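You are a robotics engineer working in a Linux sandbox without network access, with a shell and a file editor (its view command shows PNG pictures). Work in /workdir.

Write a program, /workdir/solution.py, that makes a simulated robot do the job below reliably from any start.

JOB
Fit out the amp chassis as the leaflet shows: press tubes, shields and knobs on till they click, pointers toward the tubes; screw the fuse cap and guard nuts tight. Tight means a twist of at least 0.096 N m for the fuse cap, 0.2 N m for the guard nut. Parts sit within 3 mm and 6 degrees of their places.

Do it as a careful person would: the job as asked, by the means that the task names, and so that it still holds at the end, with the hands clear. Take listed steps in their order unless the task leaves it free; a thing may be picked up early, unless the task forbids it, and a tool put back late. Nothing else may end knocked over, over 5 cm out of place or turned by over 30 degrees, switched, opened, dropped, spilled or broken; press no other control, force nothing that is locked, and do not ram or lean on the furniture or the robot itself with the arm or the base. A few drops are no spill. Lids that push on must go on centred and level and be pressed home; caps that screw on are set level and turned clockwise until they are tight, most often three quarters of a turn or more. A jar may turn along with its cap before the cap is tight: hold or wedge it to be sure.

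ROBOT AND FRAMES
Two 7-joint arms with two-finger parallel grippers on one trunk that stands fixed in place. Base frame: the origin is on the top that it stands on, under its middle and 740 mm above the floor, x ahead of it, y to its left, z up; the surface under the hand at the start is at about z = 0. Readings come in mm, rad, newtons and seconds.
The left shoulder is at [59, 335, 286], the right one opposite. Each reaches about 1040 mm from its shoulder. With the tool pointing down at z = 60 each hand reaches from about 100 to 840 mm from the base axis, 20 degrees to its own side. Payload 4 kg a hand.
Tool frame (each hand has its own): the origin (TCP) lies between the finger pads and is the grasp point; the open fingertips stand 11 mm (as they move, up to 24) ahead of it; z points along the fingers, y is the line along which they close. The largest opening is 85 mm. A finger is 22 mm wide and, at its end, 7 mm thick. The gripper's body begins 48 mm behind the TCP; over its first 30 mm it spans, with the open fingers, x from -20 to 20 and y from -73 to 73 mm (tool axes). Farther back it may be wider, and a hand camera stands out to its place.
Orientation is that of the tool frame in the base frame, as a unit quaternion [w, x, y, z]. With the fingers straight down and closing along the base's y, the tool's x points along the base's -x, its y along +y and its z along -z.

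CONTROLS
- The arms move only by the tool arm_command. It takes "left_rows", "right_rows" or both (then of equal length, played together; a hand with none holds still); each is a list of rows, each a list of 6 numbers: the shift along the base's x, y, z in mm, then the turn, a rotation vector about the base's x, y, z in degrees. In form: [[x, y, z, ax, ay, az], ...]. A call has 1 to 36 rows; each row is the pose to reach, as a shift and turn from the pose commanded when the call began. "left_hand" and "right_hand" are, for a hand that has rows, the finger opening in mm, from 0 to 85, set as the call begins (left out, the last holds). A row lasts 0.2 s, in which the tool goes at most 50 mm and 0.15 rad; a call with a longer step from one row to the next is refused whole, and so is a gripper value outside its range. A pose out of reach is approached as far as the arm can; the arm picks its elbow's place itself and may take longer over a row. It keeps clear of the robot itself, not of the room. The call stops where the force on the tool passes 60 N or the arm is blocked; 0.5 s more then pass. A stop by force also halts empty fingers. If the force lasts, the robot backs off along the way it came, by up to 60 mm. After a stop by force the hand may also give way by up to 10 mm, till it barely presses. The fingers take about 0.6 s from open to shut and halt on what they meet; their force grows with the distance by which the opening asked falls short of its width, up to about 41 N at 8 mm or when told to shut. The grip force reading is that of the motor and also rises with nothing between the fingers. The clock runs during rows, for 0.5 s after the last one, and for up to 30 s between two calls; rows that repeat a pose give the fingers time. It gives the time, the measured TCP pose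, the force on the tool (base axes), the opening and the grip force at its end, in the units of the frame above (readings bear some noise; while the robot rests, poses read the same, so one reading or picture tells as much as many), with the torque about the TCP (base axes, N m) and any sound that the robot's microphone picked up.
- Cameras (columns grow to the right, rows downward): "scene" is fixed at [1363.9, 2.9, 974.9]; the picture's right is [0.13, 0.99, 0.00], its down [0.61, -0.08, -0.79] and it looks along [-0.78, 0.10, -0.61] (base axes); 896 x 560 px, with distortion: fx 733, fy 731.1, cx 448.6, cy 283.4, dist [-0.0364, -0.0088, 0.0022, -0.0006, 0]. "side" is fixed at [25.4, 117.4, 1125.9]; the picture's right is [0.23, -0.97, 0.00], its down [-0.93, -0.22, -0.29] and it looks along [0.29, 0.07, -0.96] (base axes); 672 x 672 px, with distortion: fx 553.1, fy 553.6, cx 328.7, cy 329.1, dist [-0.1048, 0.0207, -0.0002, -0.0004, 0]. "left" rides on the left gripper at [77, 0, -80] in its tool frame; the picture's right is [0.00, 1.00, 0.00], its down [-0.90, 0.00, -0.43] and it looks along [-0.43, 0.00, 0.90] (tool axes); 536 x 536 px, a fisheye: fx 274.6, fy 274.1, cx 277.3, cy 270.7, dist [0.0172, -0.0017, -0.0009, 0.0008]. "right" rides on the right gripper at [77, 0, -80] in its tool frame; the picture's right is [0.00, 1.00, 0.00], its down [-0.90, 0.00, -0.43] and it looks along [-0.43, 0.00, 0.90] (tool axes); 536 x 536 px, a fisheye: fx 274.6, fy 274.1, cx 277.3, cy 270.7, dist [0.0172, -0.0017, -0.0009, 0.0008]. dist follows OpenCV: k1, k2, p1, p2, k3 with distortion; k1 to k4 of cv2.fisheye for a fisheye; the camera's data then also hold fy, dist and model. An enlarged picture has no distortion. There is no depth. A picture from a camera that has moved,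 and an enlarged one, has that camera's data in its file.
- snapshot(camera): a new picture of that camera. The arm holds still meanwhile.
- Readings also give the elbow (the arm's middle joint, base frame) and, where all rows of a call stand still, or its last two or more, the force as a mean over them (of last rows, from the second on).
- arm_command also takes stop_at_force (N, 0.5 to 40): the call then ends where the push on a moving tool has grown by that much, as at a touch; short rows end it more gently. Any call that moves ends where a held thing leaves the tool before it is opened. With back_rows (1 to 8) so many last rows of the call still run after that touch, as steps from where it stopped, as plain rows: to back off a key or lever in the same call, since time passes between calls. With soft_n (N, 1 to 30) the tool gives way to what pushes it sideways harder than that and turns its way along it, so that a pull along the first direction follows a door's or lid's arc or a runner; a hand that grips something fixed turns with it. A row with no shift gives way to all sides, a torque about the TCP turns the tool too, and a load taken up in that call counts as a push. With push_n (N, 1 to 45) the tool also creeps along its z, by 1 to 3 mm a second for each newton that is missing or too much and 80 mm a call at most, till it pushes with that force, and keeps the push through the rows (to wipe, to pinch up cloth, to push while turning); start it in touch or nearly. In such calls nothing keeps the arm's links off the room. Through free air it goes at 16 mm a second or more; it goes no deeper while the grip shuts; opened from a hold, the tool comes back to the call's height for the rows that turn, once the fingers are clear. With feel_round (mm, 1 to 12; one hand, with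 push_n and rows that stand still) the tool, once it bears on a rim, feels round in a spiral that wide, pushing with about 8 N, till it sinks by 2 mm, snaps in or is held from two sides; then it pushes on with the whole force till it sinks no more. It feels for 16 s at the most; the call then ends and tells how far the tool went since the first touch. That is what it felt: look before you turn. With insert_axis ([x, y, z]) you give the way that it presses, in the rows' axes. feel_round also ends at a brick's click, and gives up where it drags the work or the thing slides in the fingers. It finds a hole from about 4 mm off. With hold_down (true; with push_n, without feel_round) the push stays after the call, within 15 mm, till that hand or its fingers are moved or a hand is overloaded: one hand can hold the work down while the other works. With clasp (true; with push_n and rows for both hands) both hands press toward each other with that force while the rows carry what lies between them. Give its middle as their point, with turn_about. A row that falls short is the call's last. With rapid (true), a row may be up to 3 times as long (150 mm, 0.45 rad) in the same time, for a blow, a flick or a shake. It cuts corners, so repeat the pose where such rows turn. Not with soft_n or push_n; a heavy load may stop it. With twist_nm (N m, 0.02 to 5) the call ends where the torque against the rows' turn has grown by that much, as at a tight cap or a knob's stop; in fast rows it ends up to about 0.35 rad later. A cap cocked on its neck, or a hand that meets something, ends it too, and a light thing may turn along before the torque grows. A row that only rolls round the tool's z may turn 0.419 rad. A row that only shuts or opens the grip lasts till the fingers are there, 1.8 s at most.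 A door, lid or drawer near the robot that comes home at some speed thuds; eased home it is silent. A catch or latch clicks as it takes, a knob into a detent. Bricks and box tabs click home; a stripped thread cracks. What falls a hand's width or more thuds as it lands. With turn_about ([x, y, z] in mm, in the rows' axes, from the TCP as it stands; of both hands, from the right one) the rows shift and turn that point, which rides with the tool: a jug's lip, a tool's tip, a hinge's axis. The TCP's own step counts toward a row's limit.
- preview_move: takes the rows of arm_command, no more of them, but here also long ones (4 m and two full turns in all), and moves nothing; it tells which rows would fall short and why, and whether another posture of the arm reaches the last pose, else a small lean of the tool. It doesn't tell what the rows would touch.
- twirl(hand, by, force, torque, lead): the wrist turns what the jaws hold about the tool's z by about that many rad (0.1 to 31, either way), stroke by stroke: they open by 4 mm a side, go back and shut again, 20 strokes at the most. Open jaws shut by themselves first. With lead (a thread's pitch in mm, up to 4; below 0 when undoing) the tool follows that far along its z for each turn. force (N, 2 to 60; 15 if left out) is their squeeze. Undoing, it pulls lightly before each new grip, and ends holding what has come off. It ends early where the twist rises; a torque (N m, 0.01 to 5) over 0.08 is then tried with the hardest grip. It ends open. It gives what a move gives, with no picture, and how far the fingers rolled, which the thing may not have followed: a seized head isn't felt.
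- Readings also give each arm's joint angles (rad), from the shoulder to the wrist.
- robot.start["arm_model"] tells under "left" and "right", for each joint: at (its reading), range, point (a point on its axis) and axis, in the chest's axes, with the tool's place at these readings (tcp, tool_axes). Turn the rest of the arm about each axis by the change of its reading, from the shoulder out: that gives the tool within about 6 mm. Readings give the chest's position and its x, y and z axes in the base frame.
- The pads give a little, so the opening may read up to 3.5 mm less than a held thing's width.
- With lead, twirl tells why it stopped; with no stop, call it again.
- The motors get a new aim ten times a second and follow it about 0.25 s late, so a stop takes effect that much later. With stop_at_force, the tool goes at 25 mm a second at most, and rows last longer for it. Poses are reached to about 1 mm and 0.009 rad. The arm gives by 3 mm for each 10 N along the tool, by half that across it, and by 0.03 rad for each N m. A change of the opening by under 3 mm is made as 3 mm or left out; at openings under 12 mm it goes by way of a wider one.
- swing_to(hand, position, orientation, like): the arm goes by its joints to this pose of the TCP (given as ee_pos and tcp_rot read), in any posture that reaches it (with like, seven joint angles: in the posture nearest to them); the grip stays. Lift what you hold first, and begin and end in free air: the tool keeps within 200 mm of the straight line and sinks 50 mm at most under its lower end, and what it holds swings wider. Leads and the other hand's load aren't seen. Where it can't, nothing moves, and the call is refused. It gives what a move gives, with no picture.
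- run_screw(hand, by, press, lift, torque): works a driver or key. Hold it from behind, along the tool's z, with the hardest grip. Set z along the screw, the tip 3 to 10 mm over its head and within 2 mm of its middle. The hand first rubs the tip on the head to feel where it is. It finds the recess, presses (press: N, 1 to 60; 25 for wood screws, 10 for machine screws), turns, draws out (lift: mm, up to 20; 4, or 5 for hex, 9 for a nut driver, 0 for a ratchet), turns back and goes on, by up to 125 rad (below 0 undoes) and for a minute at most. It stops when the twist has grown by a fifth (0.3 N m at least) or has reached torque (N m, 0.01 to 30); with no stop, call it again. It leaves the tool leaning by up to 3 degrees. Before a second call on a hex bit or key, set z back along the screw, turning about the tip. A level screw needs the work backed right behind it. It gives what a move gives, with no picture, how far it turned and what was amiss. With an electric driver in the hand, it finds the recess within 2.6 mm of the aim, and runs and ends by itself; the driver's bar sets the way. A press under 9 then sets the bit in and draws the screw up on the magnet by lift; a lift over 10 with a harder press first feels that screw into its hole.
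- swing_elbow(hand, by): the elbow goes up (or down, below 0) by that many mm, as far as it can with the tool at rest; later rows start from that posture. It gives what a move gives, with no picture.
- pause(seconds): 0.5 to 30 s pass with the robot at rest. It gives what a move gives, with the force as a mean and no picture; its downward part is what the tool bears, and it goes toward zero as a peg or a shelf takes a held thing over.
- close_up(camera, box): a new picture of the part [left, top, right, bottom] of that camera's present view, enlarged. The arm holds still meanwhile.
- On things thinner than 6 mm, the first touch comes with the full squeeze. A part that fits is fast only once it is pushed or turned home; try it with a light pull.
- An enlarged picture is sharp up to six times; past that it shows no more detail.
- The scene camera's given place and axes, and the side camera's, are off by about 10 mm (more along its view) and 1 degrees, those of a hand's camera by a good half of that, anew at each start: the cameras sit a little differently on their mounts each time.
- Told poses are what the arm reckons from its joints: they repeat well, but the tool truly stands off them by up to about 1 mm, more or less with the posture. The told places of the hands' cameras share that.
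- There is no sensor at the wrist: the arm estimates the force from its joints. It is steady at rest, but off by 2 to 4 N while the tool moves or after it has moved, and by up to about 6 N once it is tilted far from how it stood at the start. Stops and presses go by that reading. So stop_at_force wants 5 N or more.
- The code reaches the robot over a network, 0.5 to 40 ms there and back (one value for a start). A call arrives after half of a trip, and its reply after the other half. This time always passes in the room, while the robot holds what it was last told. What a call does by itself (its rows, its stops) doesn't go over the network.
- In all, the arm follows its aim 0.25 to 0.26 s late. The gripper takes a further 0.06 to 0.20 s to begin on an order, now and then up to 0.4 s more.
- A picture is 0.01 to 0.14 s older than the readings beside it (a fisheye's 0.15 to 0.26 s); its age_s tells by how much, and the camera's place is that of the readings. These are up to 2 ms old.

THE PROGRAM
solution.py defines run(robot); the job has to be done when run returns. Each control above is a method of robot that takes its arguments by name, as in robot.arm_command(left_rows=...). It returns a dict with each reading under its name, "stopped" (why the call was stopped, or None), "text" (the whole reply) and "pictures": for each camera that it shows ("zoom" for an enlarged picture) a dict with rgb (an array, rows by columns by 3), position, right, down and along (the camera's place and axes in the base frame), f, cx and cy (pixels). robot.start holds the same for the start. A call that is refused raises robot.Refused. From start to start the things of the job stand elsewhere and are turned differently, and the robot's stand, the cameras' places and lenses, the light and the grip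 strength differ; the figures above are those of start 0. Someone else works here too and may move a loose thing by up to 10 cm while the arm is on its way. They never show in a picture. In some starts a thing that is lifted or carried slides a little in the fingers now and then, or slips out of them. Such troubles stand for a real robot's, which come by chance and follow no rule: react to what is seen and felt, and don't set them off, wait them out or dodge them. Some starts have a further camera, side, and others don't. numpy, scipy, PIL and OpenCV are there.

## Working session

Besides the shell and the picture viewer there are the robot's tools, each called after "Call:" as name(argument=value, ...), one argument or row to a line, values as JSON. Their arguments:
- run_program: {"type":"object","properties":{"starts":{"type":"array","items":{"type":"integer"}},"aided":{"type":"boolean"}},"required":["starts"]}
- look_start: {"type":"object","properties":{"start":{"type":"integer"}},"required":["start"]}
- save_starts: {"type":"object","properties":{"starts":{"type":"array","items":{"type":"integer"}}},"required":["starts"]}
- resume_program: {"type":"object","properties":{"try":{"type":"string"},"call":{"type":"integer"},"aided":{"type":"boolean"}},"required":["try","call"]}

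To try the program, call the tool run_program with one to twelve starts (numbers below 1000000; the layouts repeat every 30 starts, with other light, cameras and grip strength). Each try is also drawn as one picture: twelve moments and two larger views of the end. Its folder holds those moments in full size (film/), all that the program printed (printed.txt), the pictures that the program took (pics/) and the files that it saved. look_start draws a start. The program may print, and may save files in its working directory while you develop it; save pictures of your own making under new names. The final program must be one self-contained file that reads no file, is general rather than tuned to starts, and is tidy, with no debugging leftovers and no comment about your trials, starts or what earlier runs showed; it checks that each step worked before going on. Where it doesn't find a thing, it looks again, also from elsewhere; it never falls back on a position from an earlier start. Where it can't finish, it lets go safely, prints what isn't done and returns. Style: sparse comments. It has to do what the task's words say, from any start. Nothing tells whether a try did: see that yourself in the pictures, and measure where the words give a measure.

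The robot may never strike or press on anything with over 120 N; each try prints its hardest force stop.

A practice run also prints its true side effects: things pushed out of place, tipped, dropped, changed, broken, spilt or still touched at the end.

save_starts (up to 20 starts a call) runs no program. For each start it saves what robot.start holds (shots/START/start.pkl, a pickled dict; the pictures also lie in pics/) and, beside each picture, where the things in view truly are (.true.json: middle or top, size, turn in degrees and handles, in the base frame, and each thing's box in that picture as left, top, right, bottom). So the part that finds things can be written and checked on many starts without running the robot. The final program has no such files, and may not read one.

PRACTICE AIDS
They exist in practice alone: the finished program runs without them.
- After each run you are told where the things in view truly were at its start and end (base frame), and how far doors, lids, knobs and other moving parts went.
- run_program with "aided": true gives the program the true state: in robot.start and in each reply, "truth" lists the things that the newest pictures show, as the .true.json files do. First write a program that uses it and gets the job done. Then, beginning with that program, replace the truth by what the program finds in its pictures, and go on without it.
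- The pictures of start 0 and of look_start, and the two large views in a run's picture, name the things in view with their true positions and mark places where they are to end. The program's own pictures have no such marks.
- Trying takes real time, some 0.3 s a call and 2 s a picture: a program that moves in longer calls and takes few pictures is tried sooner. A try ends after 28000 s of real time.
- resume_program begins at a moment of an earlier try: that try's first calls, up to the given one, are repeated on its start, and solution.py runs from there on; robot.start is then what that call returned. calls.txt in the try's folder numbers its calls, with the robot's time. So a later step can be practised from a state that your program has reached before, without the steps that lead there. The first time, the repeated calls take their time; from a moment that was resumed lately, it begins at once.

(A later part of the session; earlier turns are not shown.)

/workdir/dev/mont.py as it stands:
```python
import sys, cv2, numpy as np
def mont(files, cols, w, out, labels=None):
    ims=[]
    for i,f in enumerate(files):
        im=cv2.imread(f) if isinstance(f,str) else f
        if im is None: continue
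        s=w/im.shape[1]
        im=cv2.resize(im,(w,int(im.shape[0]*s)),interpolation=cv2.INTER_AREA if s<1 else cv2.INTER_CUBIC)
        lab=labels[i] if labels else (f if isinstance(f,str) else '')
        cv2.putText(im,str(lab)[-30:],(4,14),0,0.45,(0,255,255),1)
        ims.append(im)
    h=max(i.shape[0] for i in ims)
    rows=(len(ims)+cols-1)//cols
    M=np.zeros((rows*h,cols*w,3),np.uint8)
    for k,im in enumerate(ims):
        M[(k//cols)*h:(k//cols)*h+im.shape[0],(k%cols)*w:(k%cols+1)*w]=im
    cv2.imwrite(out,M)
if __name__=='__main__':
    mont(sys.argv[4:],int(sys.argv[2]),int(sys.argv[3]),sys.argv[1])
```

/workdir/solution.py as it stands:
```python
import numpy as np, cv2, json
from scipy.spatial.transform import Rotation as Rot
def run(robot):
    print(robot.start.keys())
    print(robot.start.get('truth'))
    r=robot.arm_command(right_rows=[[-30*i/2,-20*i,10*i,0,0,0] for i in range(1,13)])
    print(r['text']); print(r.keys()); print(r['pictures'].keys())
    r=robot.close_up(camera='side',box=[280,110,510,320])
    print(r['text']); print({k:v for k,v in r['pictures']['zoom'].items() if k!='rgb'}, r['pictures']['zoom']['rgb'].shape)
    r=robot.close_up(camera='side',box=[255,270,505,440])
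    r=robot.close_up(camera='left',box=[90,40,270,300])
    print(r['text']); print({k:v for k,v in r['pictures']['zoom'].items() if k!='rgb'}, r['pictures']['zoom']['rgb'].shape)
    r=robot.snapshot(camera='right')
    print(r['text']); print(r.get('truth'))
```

```bash
cd /workdir; ls -R runs/003_start0; cat runs/003_start0/calls.txt; cut -c1-700 runs/003_start0/printed.txt
```

```text
runs/003_start0:
calls.txt
film
film.png
pics
printed.txt
solution.py

runs/003_start0/film:
00_0s.png
01_0s.png
02_0s.png
03_0s.png
04_0s.png
05_0s.png
06_3s.png
07_3s.png
08_3s.png
09_3s.png
10_3s.png
11_3s.png

runs/003_start0/pics:
000_left.json
000_left.png
000_right.json
000_right.png
000_scene.json
000_scene.png
000_side.json
000_side.png
002_zoom.json
002_zoom.png
003_zoom.json
003_zoom.png
004_zoom.json
004_zoom.png
005_right.json
005_right.png
1 3.0 s arm_command
2 3.0 s close_up
3 3.0 s close_up
4 3.0 s close_up
5 3.0 s snapshot
dict_keys(['stopped', 'text', 't', 'left_ee_pos', 'left_tcp_rot', 'left_force', 'left_ft_torque', 'left_width', 'left_gripper_force', 'left_joint angles', 'left_elbow', 'right_ee_pos', 'right_tcp_rot', 'right_force', 'right_ft_torque', 'right_width', 'right_gripper_force', 'right_joint angles', 'right_elbow', 'chest position', 'chest axes', 'truth', 'pictures', 'arm_model'])
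[{'name': 'amp chassis', 'centre': [325.0, 70.0, 66.0], 'size': [420.0, 210.0, 132.0], 'yaw': -90.0, 'tilt': 0, 'foot_top_z': [0.0, 132.0]}, {'name': 'tube guard', 'centre': [334.0, -336.0, 66.0], 'size': [276.0, 46.0, 115.0], 'yaw': 179.0, 'tilt': 0, 'foot_top_z': [8.0, 123.0]}, {'name': 'fuse', 'centre': [395.0, -205.0, 24.0], 'size': [6.0, 6.0, 32.0], 'yaw': -90.0, 'tilt': 0, 'foot_top_z': [8.0, 40.0]}, {'name': 'rectifier tube', 'centre': [392.0, 415.0, 62.0], 'size': [38.0, 38.0, 103.0], 'yaw': -90.0, 'tilt': 0, 'foot_top_z': [10.0, 113.0]}, {'name': 'power tube', 'centre': [353.0, 530.0, 16.0], 'size': [33.0, 33.0, 94.0], 'yaw': 84.0, 'tilt': 93, 'foot_top_z': [-8.0, 40.0]}, {'name': '
t: 3.0
left_ee_pos: [447.4, 560.9, 338.8]
left_tcp_rot: [0.0, 0.001, 1.0, 0.0]
left_force: [0.4, -0.2, -0.3]
left_ft_torque: [0.04, 0.06, 0.02]
left_width: 85.2
left_gripper_force: 0.0
left_joint angles: [-0.117, 0.365, 0.639, 1.363, -0.216, 1.482, -2.4]
left_elbow: [212.1, 353.8, 677.0]
right_ee_pos: [272.4, -157.6, 392.3]
right_tcp_rot: [0.001, 0.001, 1.0, 0.002]
right_force: [0.8, 1.1, -0.6]
right_ft_torque: [-0.12, 0.15, -0.14]
right_width: 85.2
right_gripper_force: 0.1
right_joint angles: [0.642, -0.099, -0.03, 1.679, -0.003, 1.559, 2.468]
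right_elbow: [29.9, -359.0, 705.1]
right joints allow a turn about the tool's z of: [5.585, -0.524]
chest position: [-0.0, -0.1, 285.8]
chest axes: [[1.0, 0.0, 0.0], [0.0, 1.0, 0.0], [0.0, 0.0, 1.0]]
dict_keys(['stopped', 'text', 't', 'left_ee_pos', 'left_tcp_rot', 'left_force', 'left_ft_torque', 'left_width', 'left_gripper_force', 'left_joint angles', 'left_elbow', 'right_ee_pos', 'right_tcp_rot', 'right_force', 'right_ft_torque', 'right_width', 'right_gripper_force', 'right_joint angles', 'right_elbow', "right joints allow a turn about the tool's z of", 'chest position', 'chest axes', 'truth', 'pictures'])
dict_keys([])
2.85 times; it has an f, cx and cy of its own
{'position': array([  25.4,  117.4, 1125.9]), 'right': array([ 0.233 , -0.9725,  0.    ]), 'down': array([-0.9294, -0.2226, -0.2944]), 'along': array([ 0.2863,  0.0686, -0.9557]), 'f': 1574.2, 'cx': 140.9, 'cy': 669.3, 'age_s': 0.038} (672, 672, 3)
1.28 times; it has an f, cx and cy of its own
{'position': array([370.8, 560.1, 419.1]), 'right': array([0.0016, 1.    , 0.    ]), 'down': array([ 0.9026, -0.0014,  0.4306]), 'along': array([ 4.306e-01, -7.000e-04, -9.026e-01]), 'f': 350.6, 'cx': 471.7, 'cy': 491.5, 'age_s': 0.245} (536, 536, 3)
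taken
[{'name': 'amp chassis', 'centre': [325.0, 70.0, 66.0], 'size': [420.0, 210.0, 132.0], 'yaw': -90.0, 'tilt': 0, 'foot_top_z': [0.0, 132.0]}, {'name': 'tube guard', 'centre': [334.0, -336.0, 66.0], 'size': [276.0, 46.0, 115.0], 'yaw': 179.0, 'tilt': 0, 'foot_top_z': [8.0, 123.0]}, {'name': 'fuse', 'centre': [395.0, -205.0, 24.0], 'size': [6.0, 6.0, 32.0], 'yaw': -90.0, 'tilt': 0, 'foot_top_z': [8.0, 40.0]}, {'name': 'rectifier tube', 'centre': [392.0, 415.0, 62.0], 'size': [38.0, 38.0, 103.0], 'yaw': -90.0, 'tilt': 0, 'foot_top_z': [10.0, 113.0]}, {'name': 'power tube', 'centre': [353.0, 530.0, 16.0], 'size': [33.0, 33.0, 94.0], 'yaw': 84.0, 'tilt': 93, 'foot_top_z': [-8.0, 40.0]}, {'name': '
```

View /workdir/runs/003_start0/pics/002_zoom.png

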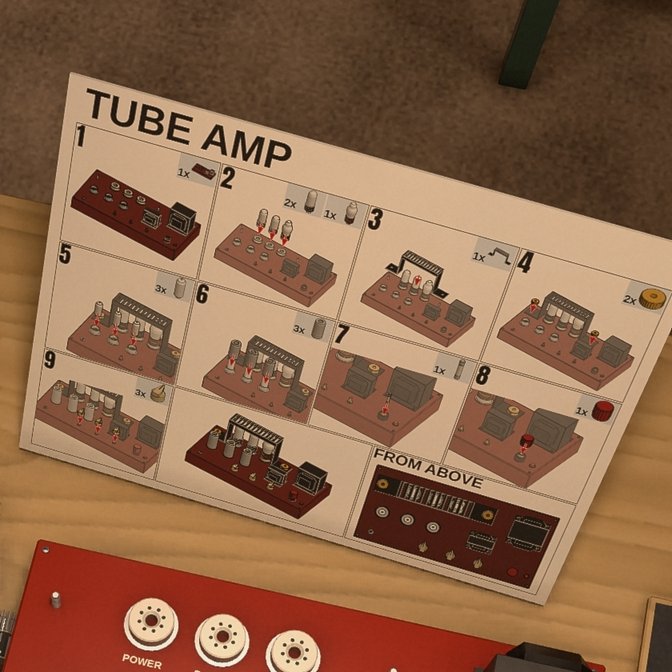

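View /workdir/runs/003_start0/pics/003_zoom.png

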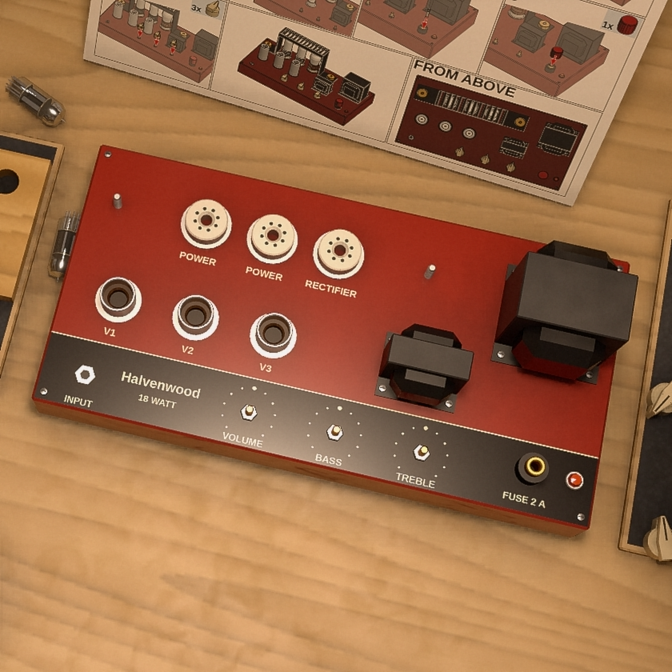

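View /workdir/runs/003_start0/pics/004_zoom.png

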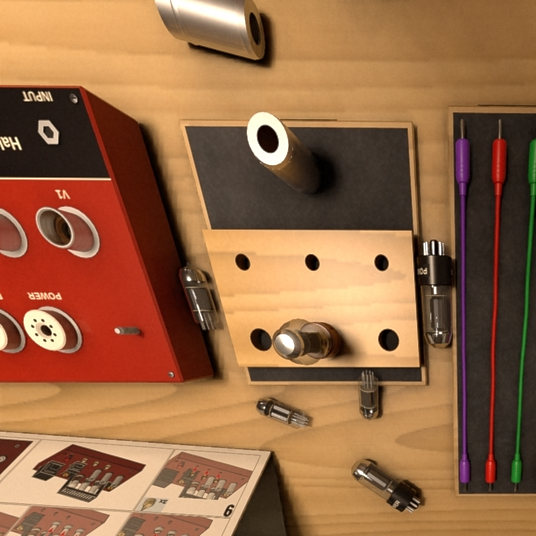

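View /workdir/runs/003_start0/film.png

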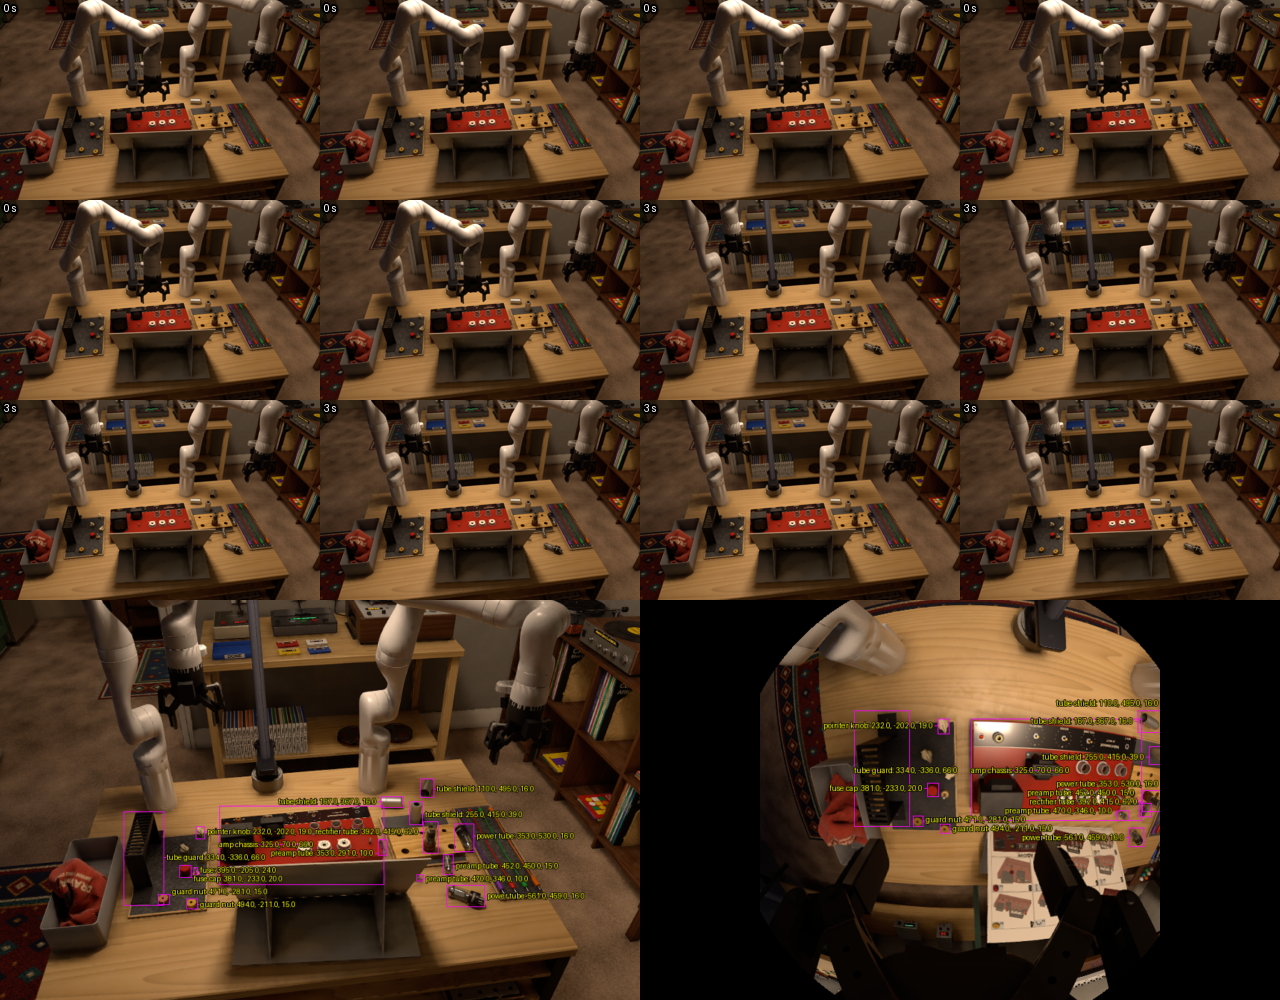

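```bash
cd /workdir; cat > dev/base0.py <<'E'
import numpy as np, cv2, json, pickle
from scipy.spatial.transform import Rotation as Rot
def q2R(q): return Rot.from_quat([q[1],q[2],q[3],q[0]]).as_matrix()
def R2q(R):
    q=Rot.from_matrix(R).as_quat(); return [float(q[3]),float(q[0]),float(q[1]),float(q[2])]
def Rz(a): return Rot.from_euler('z',a,degrees=True).as_matrix()
def Ry(a): return Rot.from_euler('y',a,degrees=True).as_matrix()
def Rx(a): return Rot.from_euler('x',a,degrees=True).as_matrix()
DOWN=np.diag([-1.,1,-1])
class B:
    def __init__(s,robot):
        s.r=robot; s.last=robot.start
        s.cmd={h:(np.array(s.last[h+'_ee_pos'],float),q2R(s.last[h+'_tcp_rot'])) for h in('left','right')}
        s.fish={h:robot.start['pictures'][h] for h in robot.start.get('pictures',{})}
    def pose(s,h): return np.array(s.last[h+'_ee_pos'],float),q2R(s.last[h+'_tcp_rot'])
    def go(s,h,p=None,R=None,w=None,step=45,astep=0.14,hold=0,**kw):
        p0,R0=s.cmd[h]
        p=p0 if p is None else np.array(p,float); R=R0 if R is None else R
        rv=Rot.from_matrix(R@R0.T).as_rotvec()
        n=max(1,int(np.ceil(max(np.linalg.norm(p-p0)/step,np.linalg.norm(rv)/astep))))
        k=0
        while k<n:
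            m=min(36-hold,n-k)
            rows=[list(map(float,np.r_[(p-p0)*i/n,np.degrees(rv)*i/n])) for i in range(1,m+1)]
            rows+= [rows[-1]]*hold
            a={h+'_rows':rows}
            if w is not None: a[h+'_hand']=w
            s.last=s.r.arm_command(**a,**kw)
            k+=m
            if s.last['stopped']:
                s.cmd[h]=s.pose(h); return s.last
        s.cmd[h]=(p,R)
        if kw.get('push_n') or kw.get('soft_n'): s.cmd[h]=s.pose(h)
        return s.last
    def zoom(s,cam,P,half):
        if cam in('left','right'):
            p,R=s.pose(cam); c=dict(s.fish[cam]); c['position']=p+R@np.array([77,0,-80.]); c['right']=R@np.array([0,1,0.]); c['down']=R@np.array([-.9026,0,-.4305]); c['along']=R@np.array([-.4305,0,.9026])
        else: c=s.fish[cam]
        u,v=proj(c,np.array(P,float)[None])[0]
        r=s.r.close_up(camera=cam,box=[int(u-half),int(v-half),int(u+half),int(v+half)])
        return r['pictures']['zoom']
def proj(c,P):
    M=np.array([c['right'],c['down'],c['along']]); X=(P-np.array(c['position']))@M.T
    x=X[:,:2]/X[:,2:]; r=np.linalg.norm(x,axis=1,keepdims=True)+1e-12
    m=c.get('model'); 
    if m=='fisheye':
        k=c['dist']; t=np.arctan2(np.linalg.norm(X[:,:2],axis=1,keepdims=True),X[:,2:]); x=X[:,:2]/(np.linalg.norm(X[:,:2],axis=1,keepdims=True)+1e-12)*t*(1+k[0]*t**2+k[1]*t**4+k[2]*t**6+k[3]*t**8)
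    elif m=='radial':
        k=c['dist']; a,b=x[:,:1],x[:,1:]
        x=x*(1+k[0]*r**2+k[1]*r**4+k[4]*r**6)+np.hstack([2*k[2]*a*b+k[3]*(r*r+2*a*a),k[2]*(r*r+2*b*b)+2*k[3]*a*b])
    return x*[c['f'],c.get('fy',c['f'])]+[c['cx'],c['cy']]
def campose(P,d,yaw=0,tilt=0):
    """tool pose that puts the hand camera d from P, looking at it, tool down + tilt"""
    R=Rz(yaw)@Ry(tilt)@DOWN
    al=R@np.array([-.4305,0,.9026])
    return np.array(P,float)-al*d-R@np.array([77,0,-80.]),R
E
cat dev/base0.py > solution.py; cat >> solution.py <<'E'
def run(robot):
    b=B(robot)
    b.go('right',[272,-157,392])
    for box in ([295,130,375,210],[345,145,425,225],[405,160,485,240],[440,170,520,250],[285,190,365,270],[330,205,410,285],[400,230,490,320],[385,195,495,285]):
        robot.close_up(camera='side',box=box)
    # parts
    for h,P,d,half in [('left',[561,459,16],200,70),('left',[470,346,10],190,50),('left',[353,530,16],200,70),('left',[392,415,62],230,70),('left',[255,415,39],230,60),
        ('right',[380,-220,20],190,50),('right',[260,-220,20],190,80),('right',[480,-250,15],190,70),('right',[334,-336,66],330,130),('right',[380,150,50],190,80),('right',[320,200,50],190,80),('right',[250,70,50],190,80),('right',[250,-90,50],220,80)]:
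        p,R=campose(P,d,0,25 if P[0]<450 else 10)
        q=b.cmd[h][0].copy(); q[2]=max(q[2],260); b.go(h,q); q=p.copy(); q[2]=max(260,p[2]); b.go(h,q,R)
        r=b.go(h,p,R); print(h,P,r['stopped'],r[h+'_ee_pos'],p)
        z=b.zoom(h,P,half); print(z['f'],z['along'])
        if h=='left' and P[0]==255: b.go(h,[400,500,300],DOWN)
E
```

```text
(no output)
```

Call:
run_program(
  starts=[0],
)

```text
start 0: the program ran to its end; ended at 64 s after 62 calls; force stops 0; side effects: none; picture: runs/004_start0/film.png
truly, at the start (base frame, mm): amp chassis middle [325.0, 70.0, 66.0], turned -90.0 degrees; tube guard middle [334.0, -336.0, 66.0], turned 179.0 degrees; fuse middle [395.0, -205.0, 24.0], turned -90.0 degrees; rectifier tube middle [392.0, 415.0, 62.0], turned -90.0 degrees; power tube middle [353.0, 530.0, 16.0], turned 84.0 degrees; power tube middle [561.0, 459.0, 16.0], turned -36.0 degrees; guard nut middle [494.0, -211.0, 15.0], turned 113.0 degrees; guard nut middle [471.0, -281.0, 15.0], turned -170.0 degrees; preamp tube middle [470.0, 346.0, 10.0], turned -24.0 degrees; preamp tube middle [452.0, 450.0, 15.0], turned -72.0 degrees; preamp tube middle [353.0, 291.0, 10.0], turned -88.0 degrees; tube shield middle [110.0, 495.0, 16.0], turned 150.0 degrees; tube shield middle [255.0, 415.0, 39.0], turned -90.0 degrees; tube shield middle [167.0, 367.0, 16.0], turned 79.0 degrees; fuse cap middle [381.0, -233.0, 20.0], turned -90.0 degrees; pointer knob middle [232.0, -202.0, 19.0], turned -73.0 degrees
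truly, at the end (base frame, mm): amp chassis middle [325.0, 70.0, 66.0], turned -90.0 degrees; tube guard middle [334.0, -336.0, 66.0], turned 179.0 degrees; fuse middle [395.0, -205.0, 24.0], turned -90.0 degrees; rectifier tube middle [392.0, 415.0, 62.0], turned -90.0 degrees; power tube middle [353.0, 530.0, 16.0], turned 84.0 degrees; power tube middle [561.0, 459.0, 16.0], turned -36.0 degrees; guard nut middle [494.0, -211.0, 15.0], turned 113.0 degrees; guard nut middle [471.0, -281.0, 15.0], turned -170.0 degrees; preamp tube middle [470.0, 346.0, 10.0], turned -24.0 degrees; preamp tube middle [452.0, 450.0, 15.0], turned -72.0 degrees; preamp tube middle [353.0, 291.0, 10.0], turned -88.0 degrees; tube shield middle [110.0, 495.0, 16.0], turned 150.0 degrees; tube shield middle [255.0, 415.0, 39.0], turned -90.0 degrees; tube shield middle [167.0, 367.0, 16.0], turned 79.0 degrees; fuse cap middle [381.0, -233.0, 20.0], turned -90.0 degrees; pointer knob middle [232.0, -202.0, 19.0], turned -73.0 degrees
left [561, 459, 16] None [569.9, 459.3, 117.2] [569.49336427 459.         116.57307375]
1005.9 [ 0.2682  0.0027 -0.9634]
left [470, 346, 10] None [481.1, 346.2, 101.1] [481.16561319 346.         100.93664357]
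1437.2 [ 0.2675  0.0028 -0.9636]
left [353, 530, 16] None [387.1, 530.3, 110.3] [387.23418681 530.         110.94788493]
1005.0 [ 8.6e-03 -8.0e-04 -1.0e+00]
left [392, 415, 62] None [425.7, 416.3, 187.1] [425.97287903 415.         186.94700204]
1005.0 [ 0.0085 -0.0012 -1.    ]
left [255, 415, 39] None [288.5, 415.7, 163.0] [288.97287903 415.         163.94700204]
1186.5 [ 9.3e-03 -6.0e-04 -1.0e+00]
right [380, -220, 20] None [414.0, -218.9, 105.1] [ 414.3212894  -220.          104.94817923]
1435.4 [ 0.0055  0.0022 -1.    ]
right [260, -220, 20] None [294.3, -219.6, 104.5] [ 294.3212894  -220.          104.94817923]
867.7 [ 0.0059  0.001  -1.    ]
right [480, -250, 15] None [490.5, -249.0, 105.7] [ 491.16561319 -250.          105.93664357]
1004.1 [ 0.2656  0.0013 -0.9641]
right [334, -336, 66] None [367.2, -335.5, 291.0] [ 367.1018531  -336.          290.94405907]
481.6 [ 0.0068  0.0022 -1.    ]
right [380, 150, 50] None [414.2, 150.5, 135.8] [414.3212894  150.         134.94817923]
867.7 [ 0.0058  0.0039 -1.    ]
right [320, 200, 50] None [354.6, 200.2, 135.3] [354.3212894  200.         134.94817923]
867.0 [ 0.0071  0.0031 -1.    ]
right [250, 70, 50] None [284.0, 71.1, 135.0] [284.3212894   70.         134.94817923]
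867.0 [ 8.1e-03 -5.0e-04 -1.0e+00]
right [250, -90, 50] None [284.0, -89.5, 164.4] [284.05998162 -90.         164.94729634]
867.0 [ 8.6e-03 -6.0e-04 -1.0e+00]
```

```bash
cd /workdir; cd runs/004_start0/pics; F=($(ls *zoom.png)); echo ${#F[@]}; python3 /workdir/dev/mont.py /workdir/view/m1.png 3 600 ${F[@]:0:8}; python3 /workdir/dev/mont.py /workdir/view/m2.png 3 536 ${F[@]:8:9};  python3 /workdir/dev/mont.py /workdir/view/m3.png 2 536 ${F[@]:17:4}
```

```text
21
```

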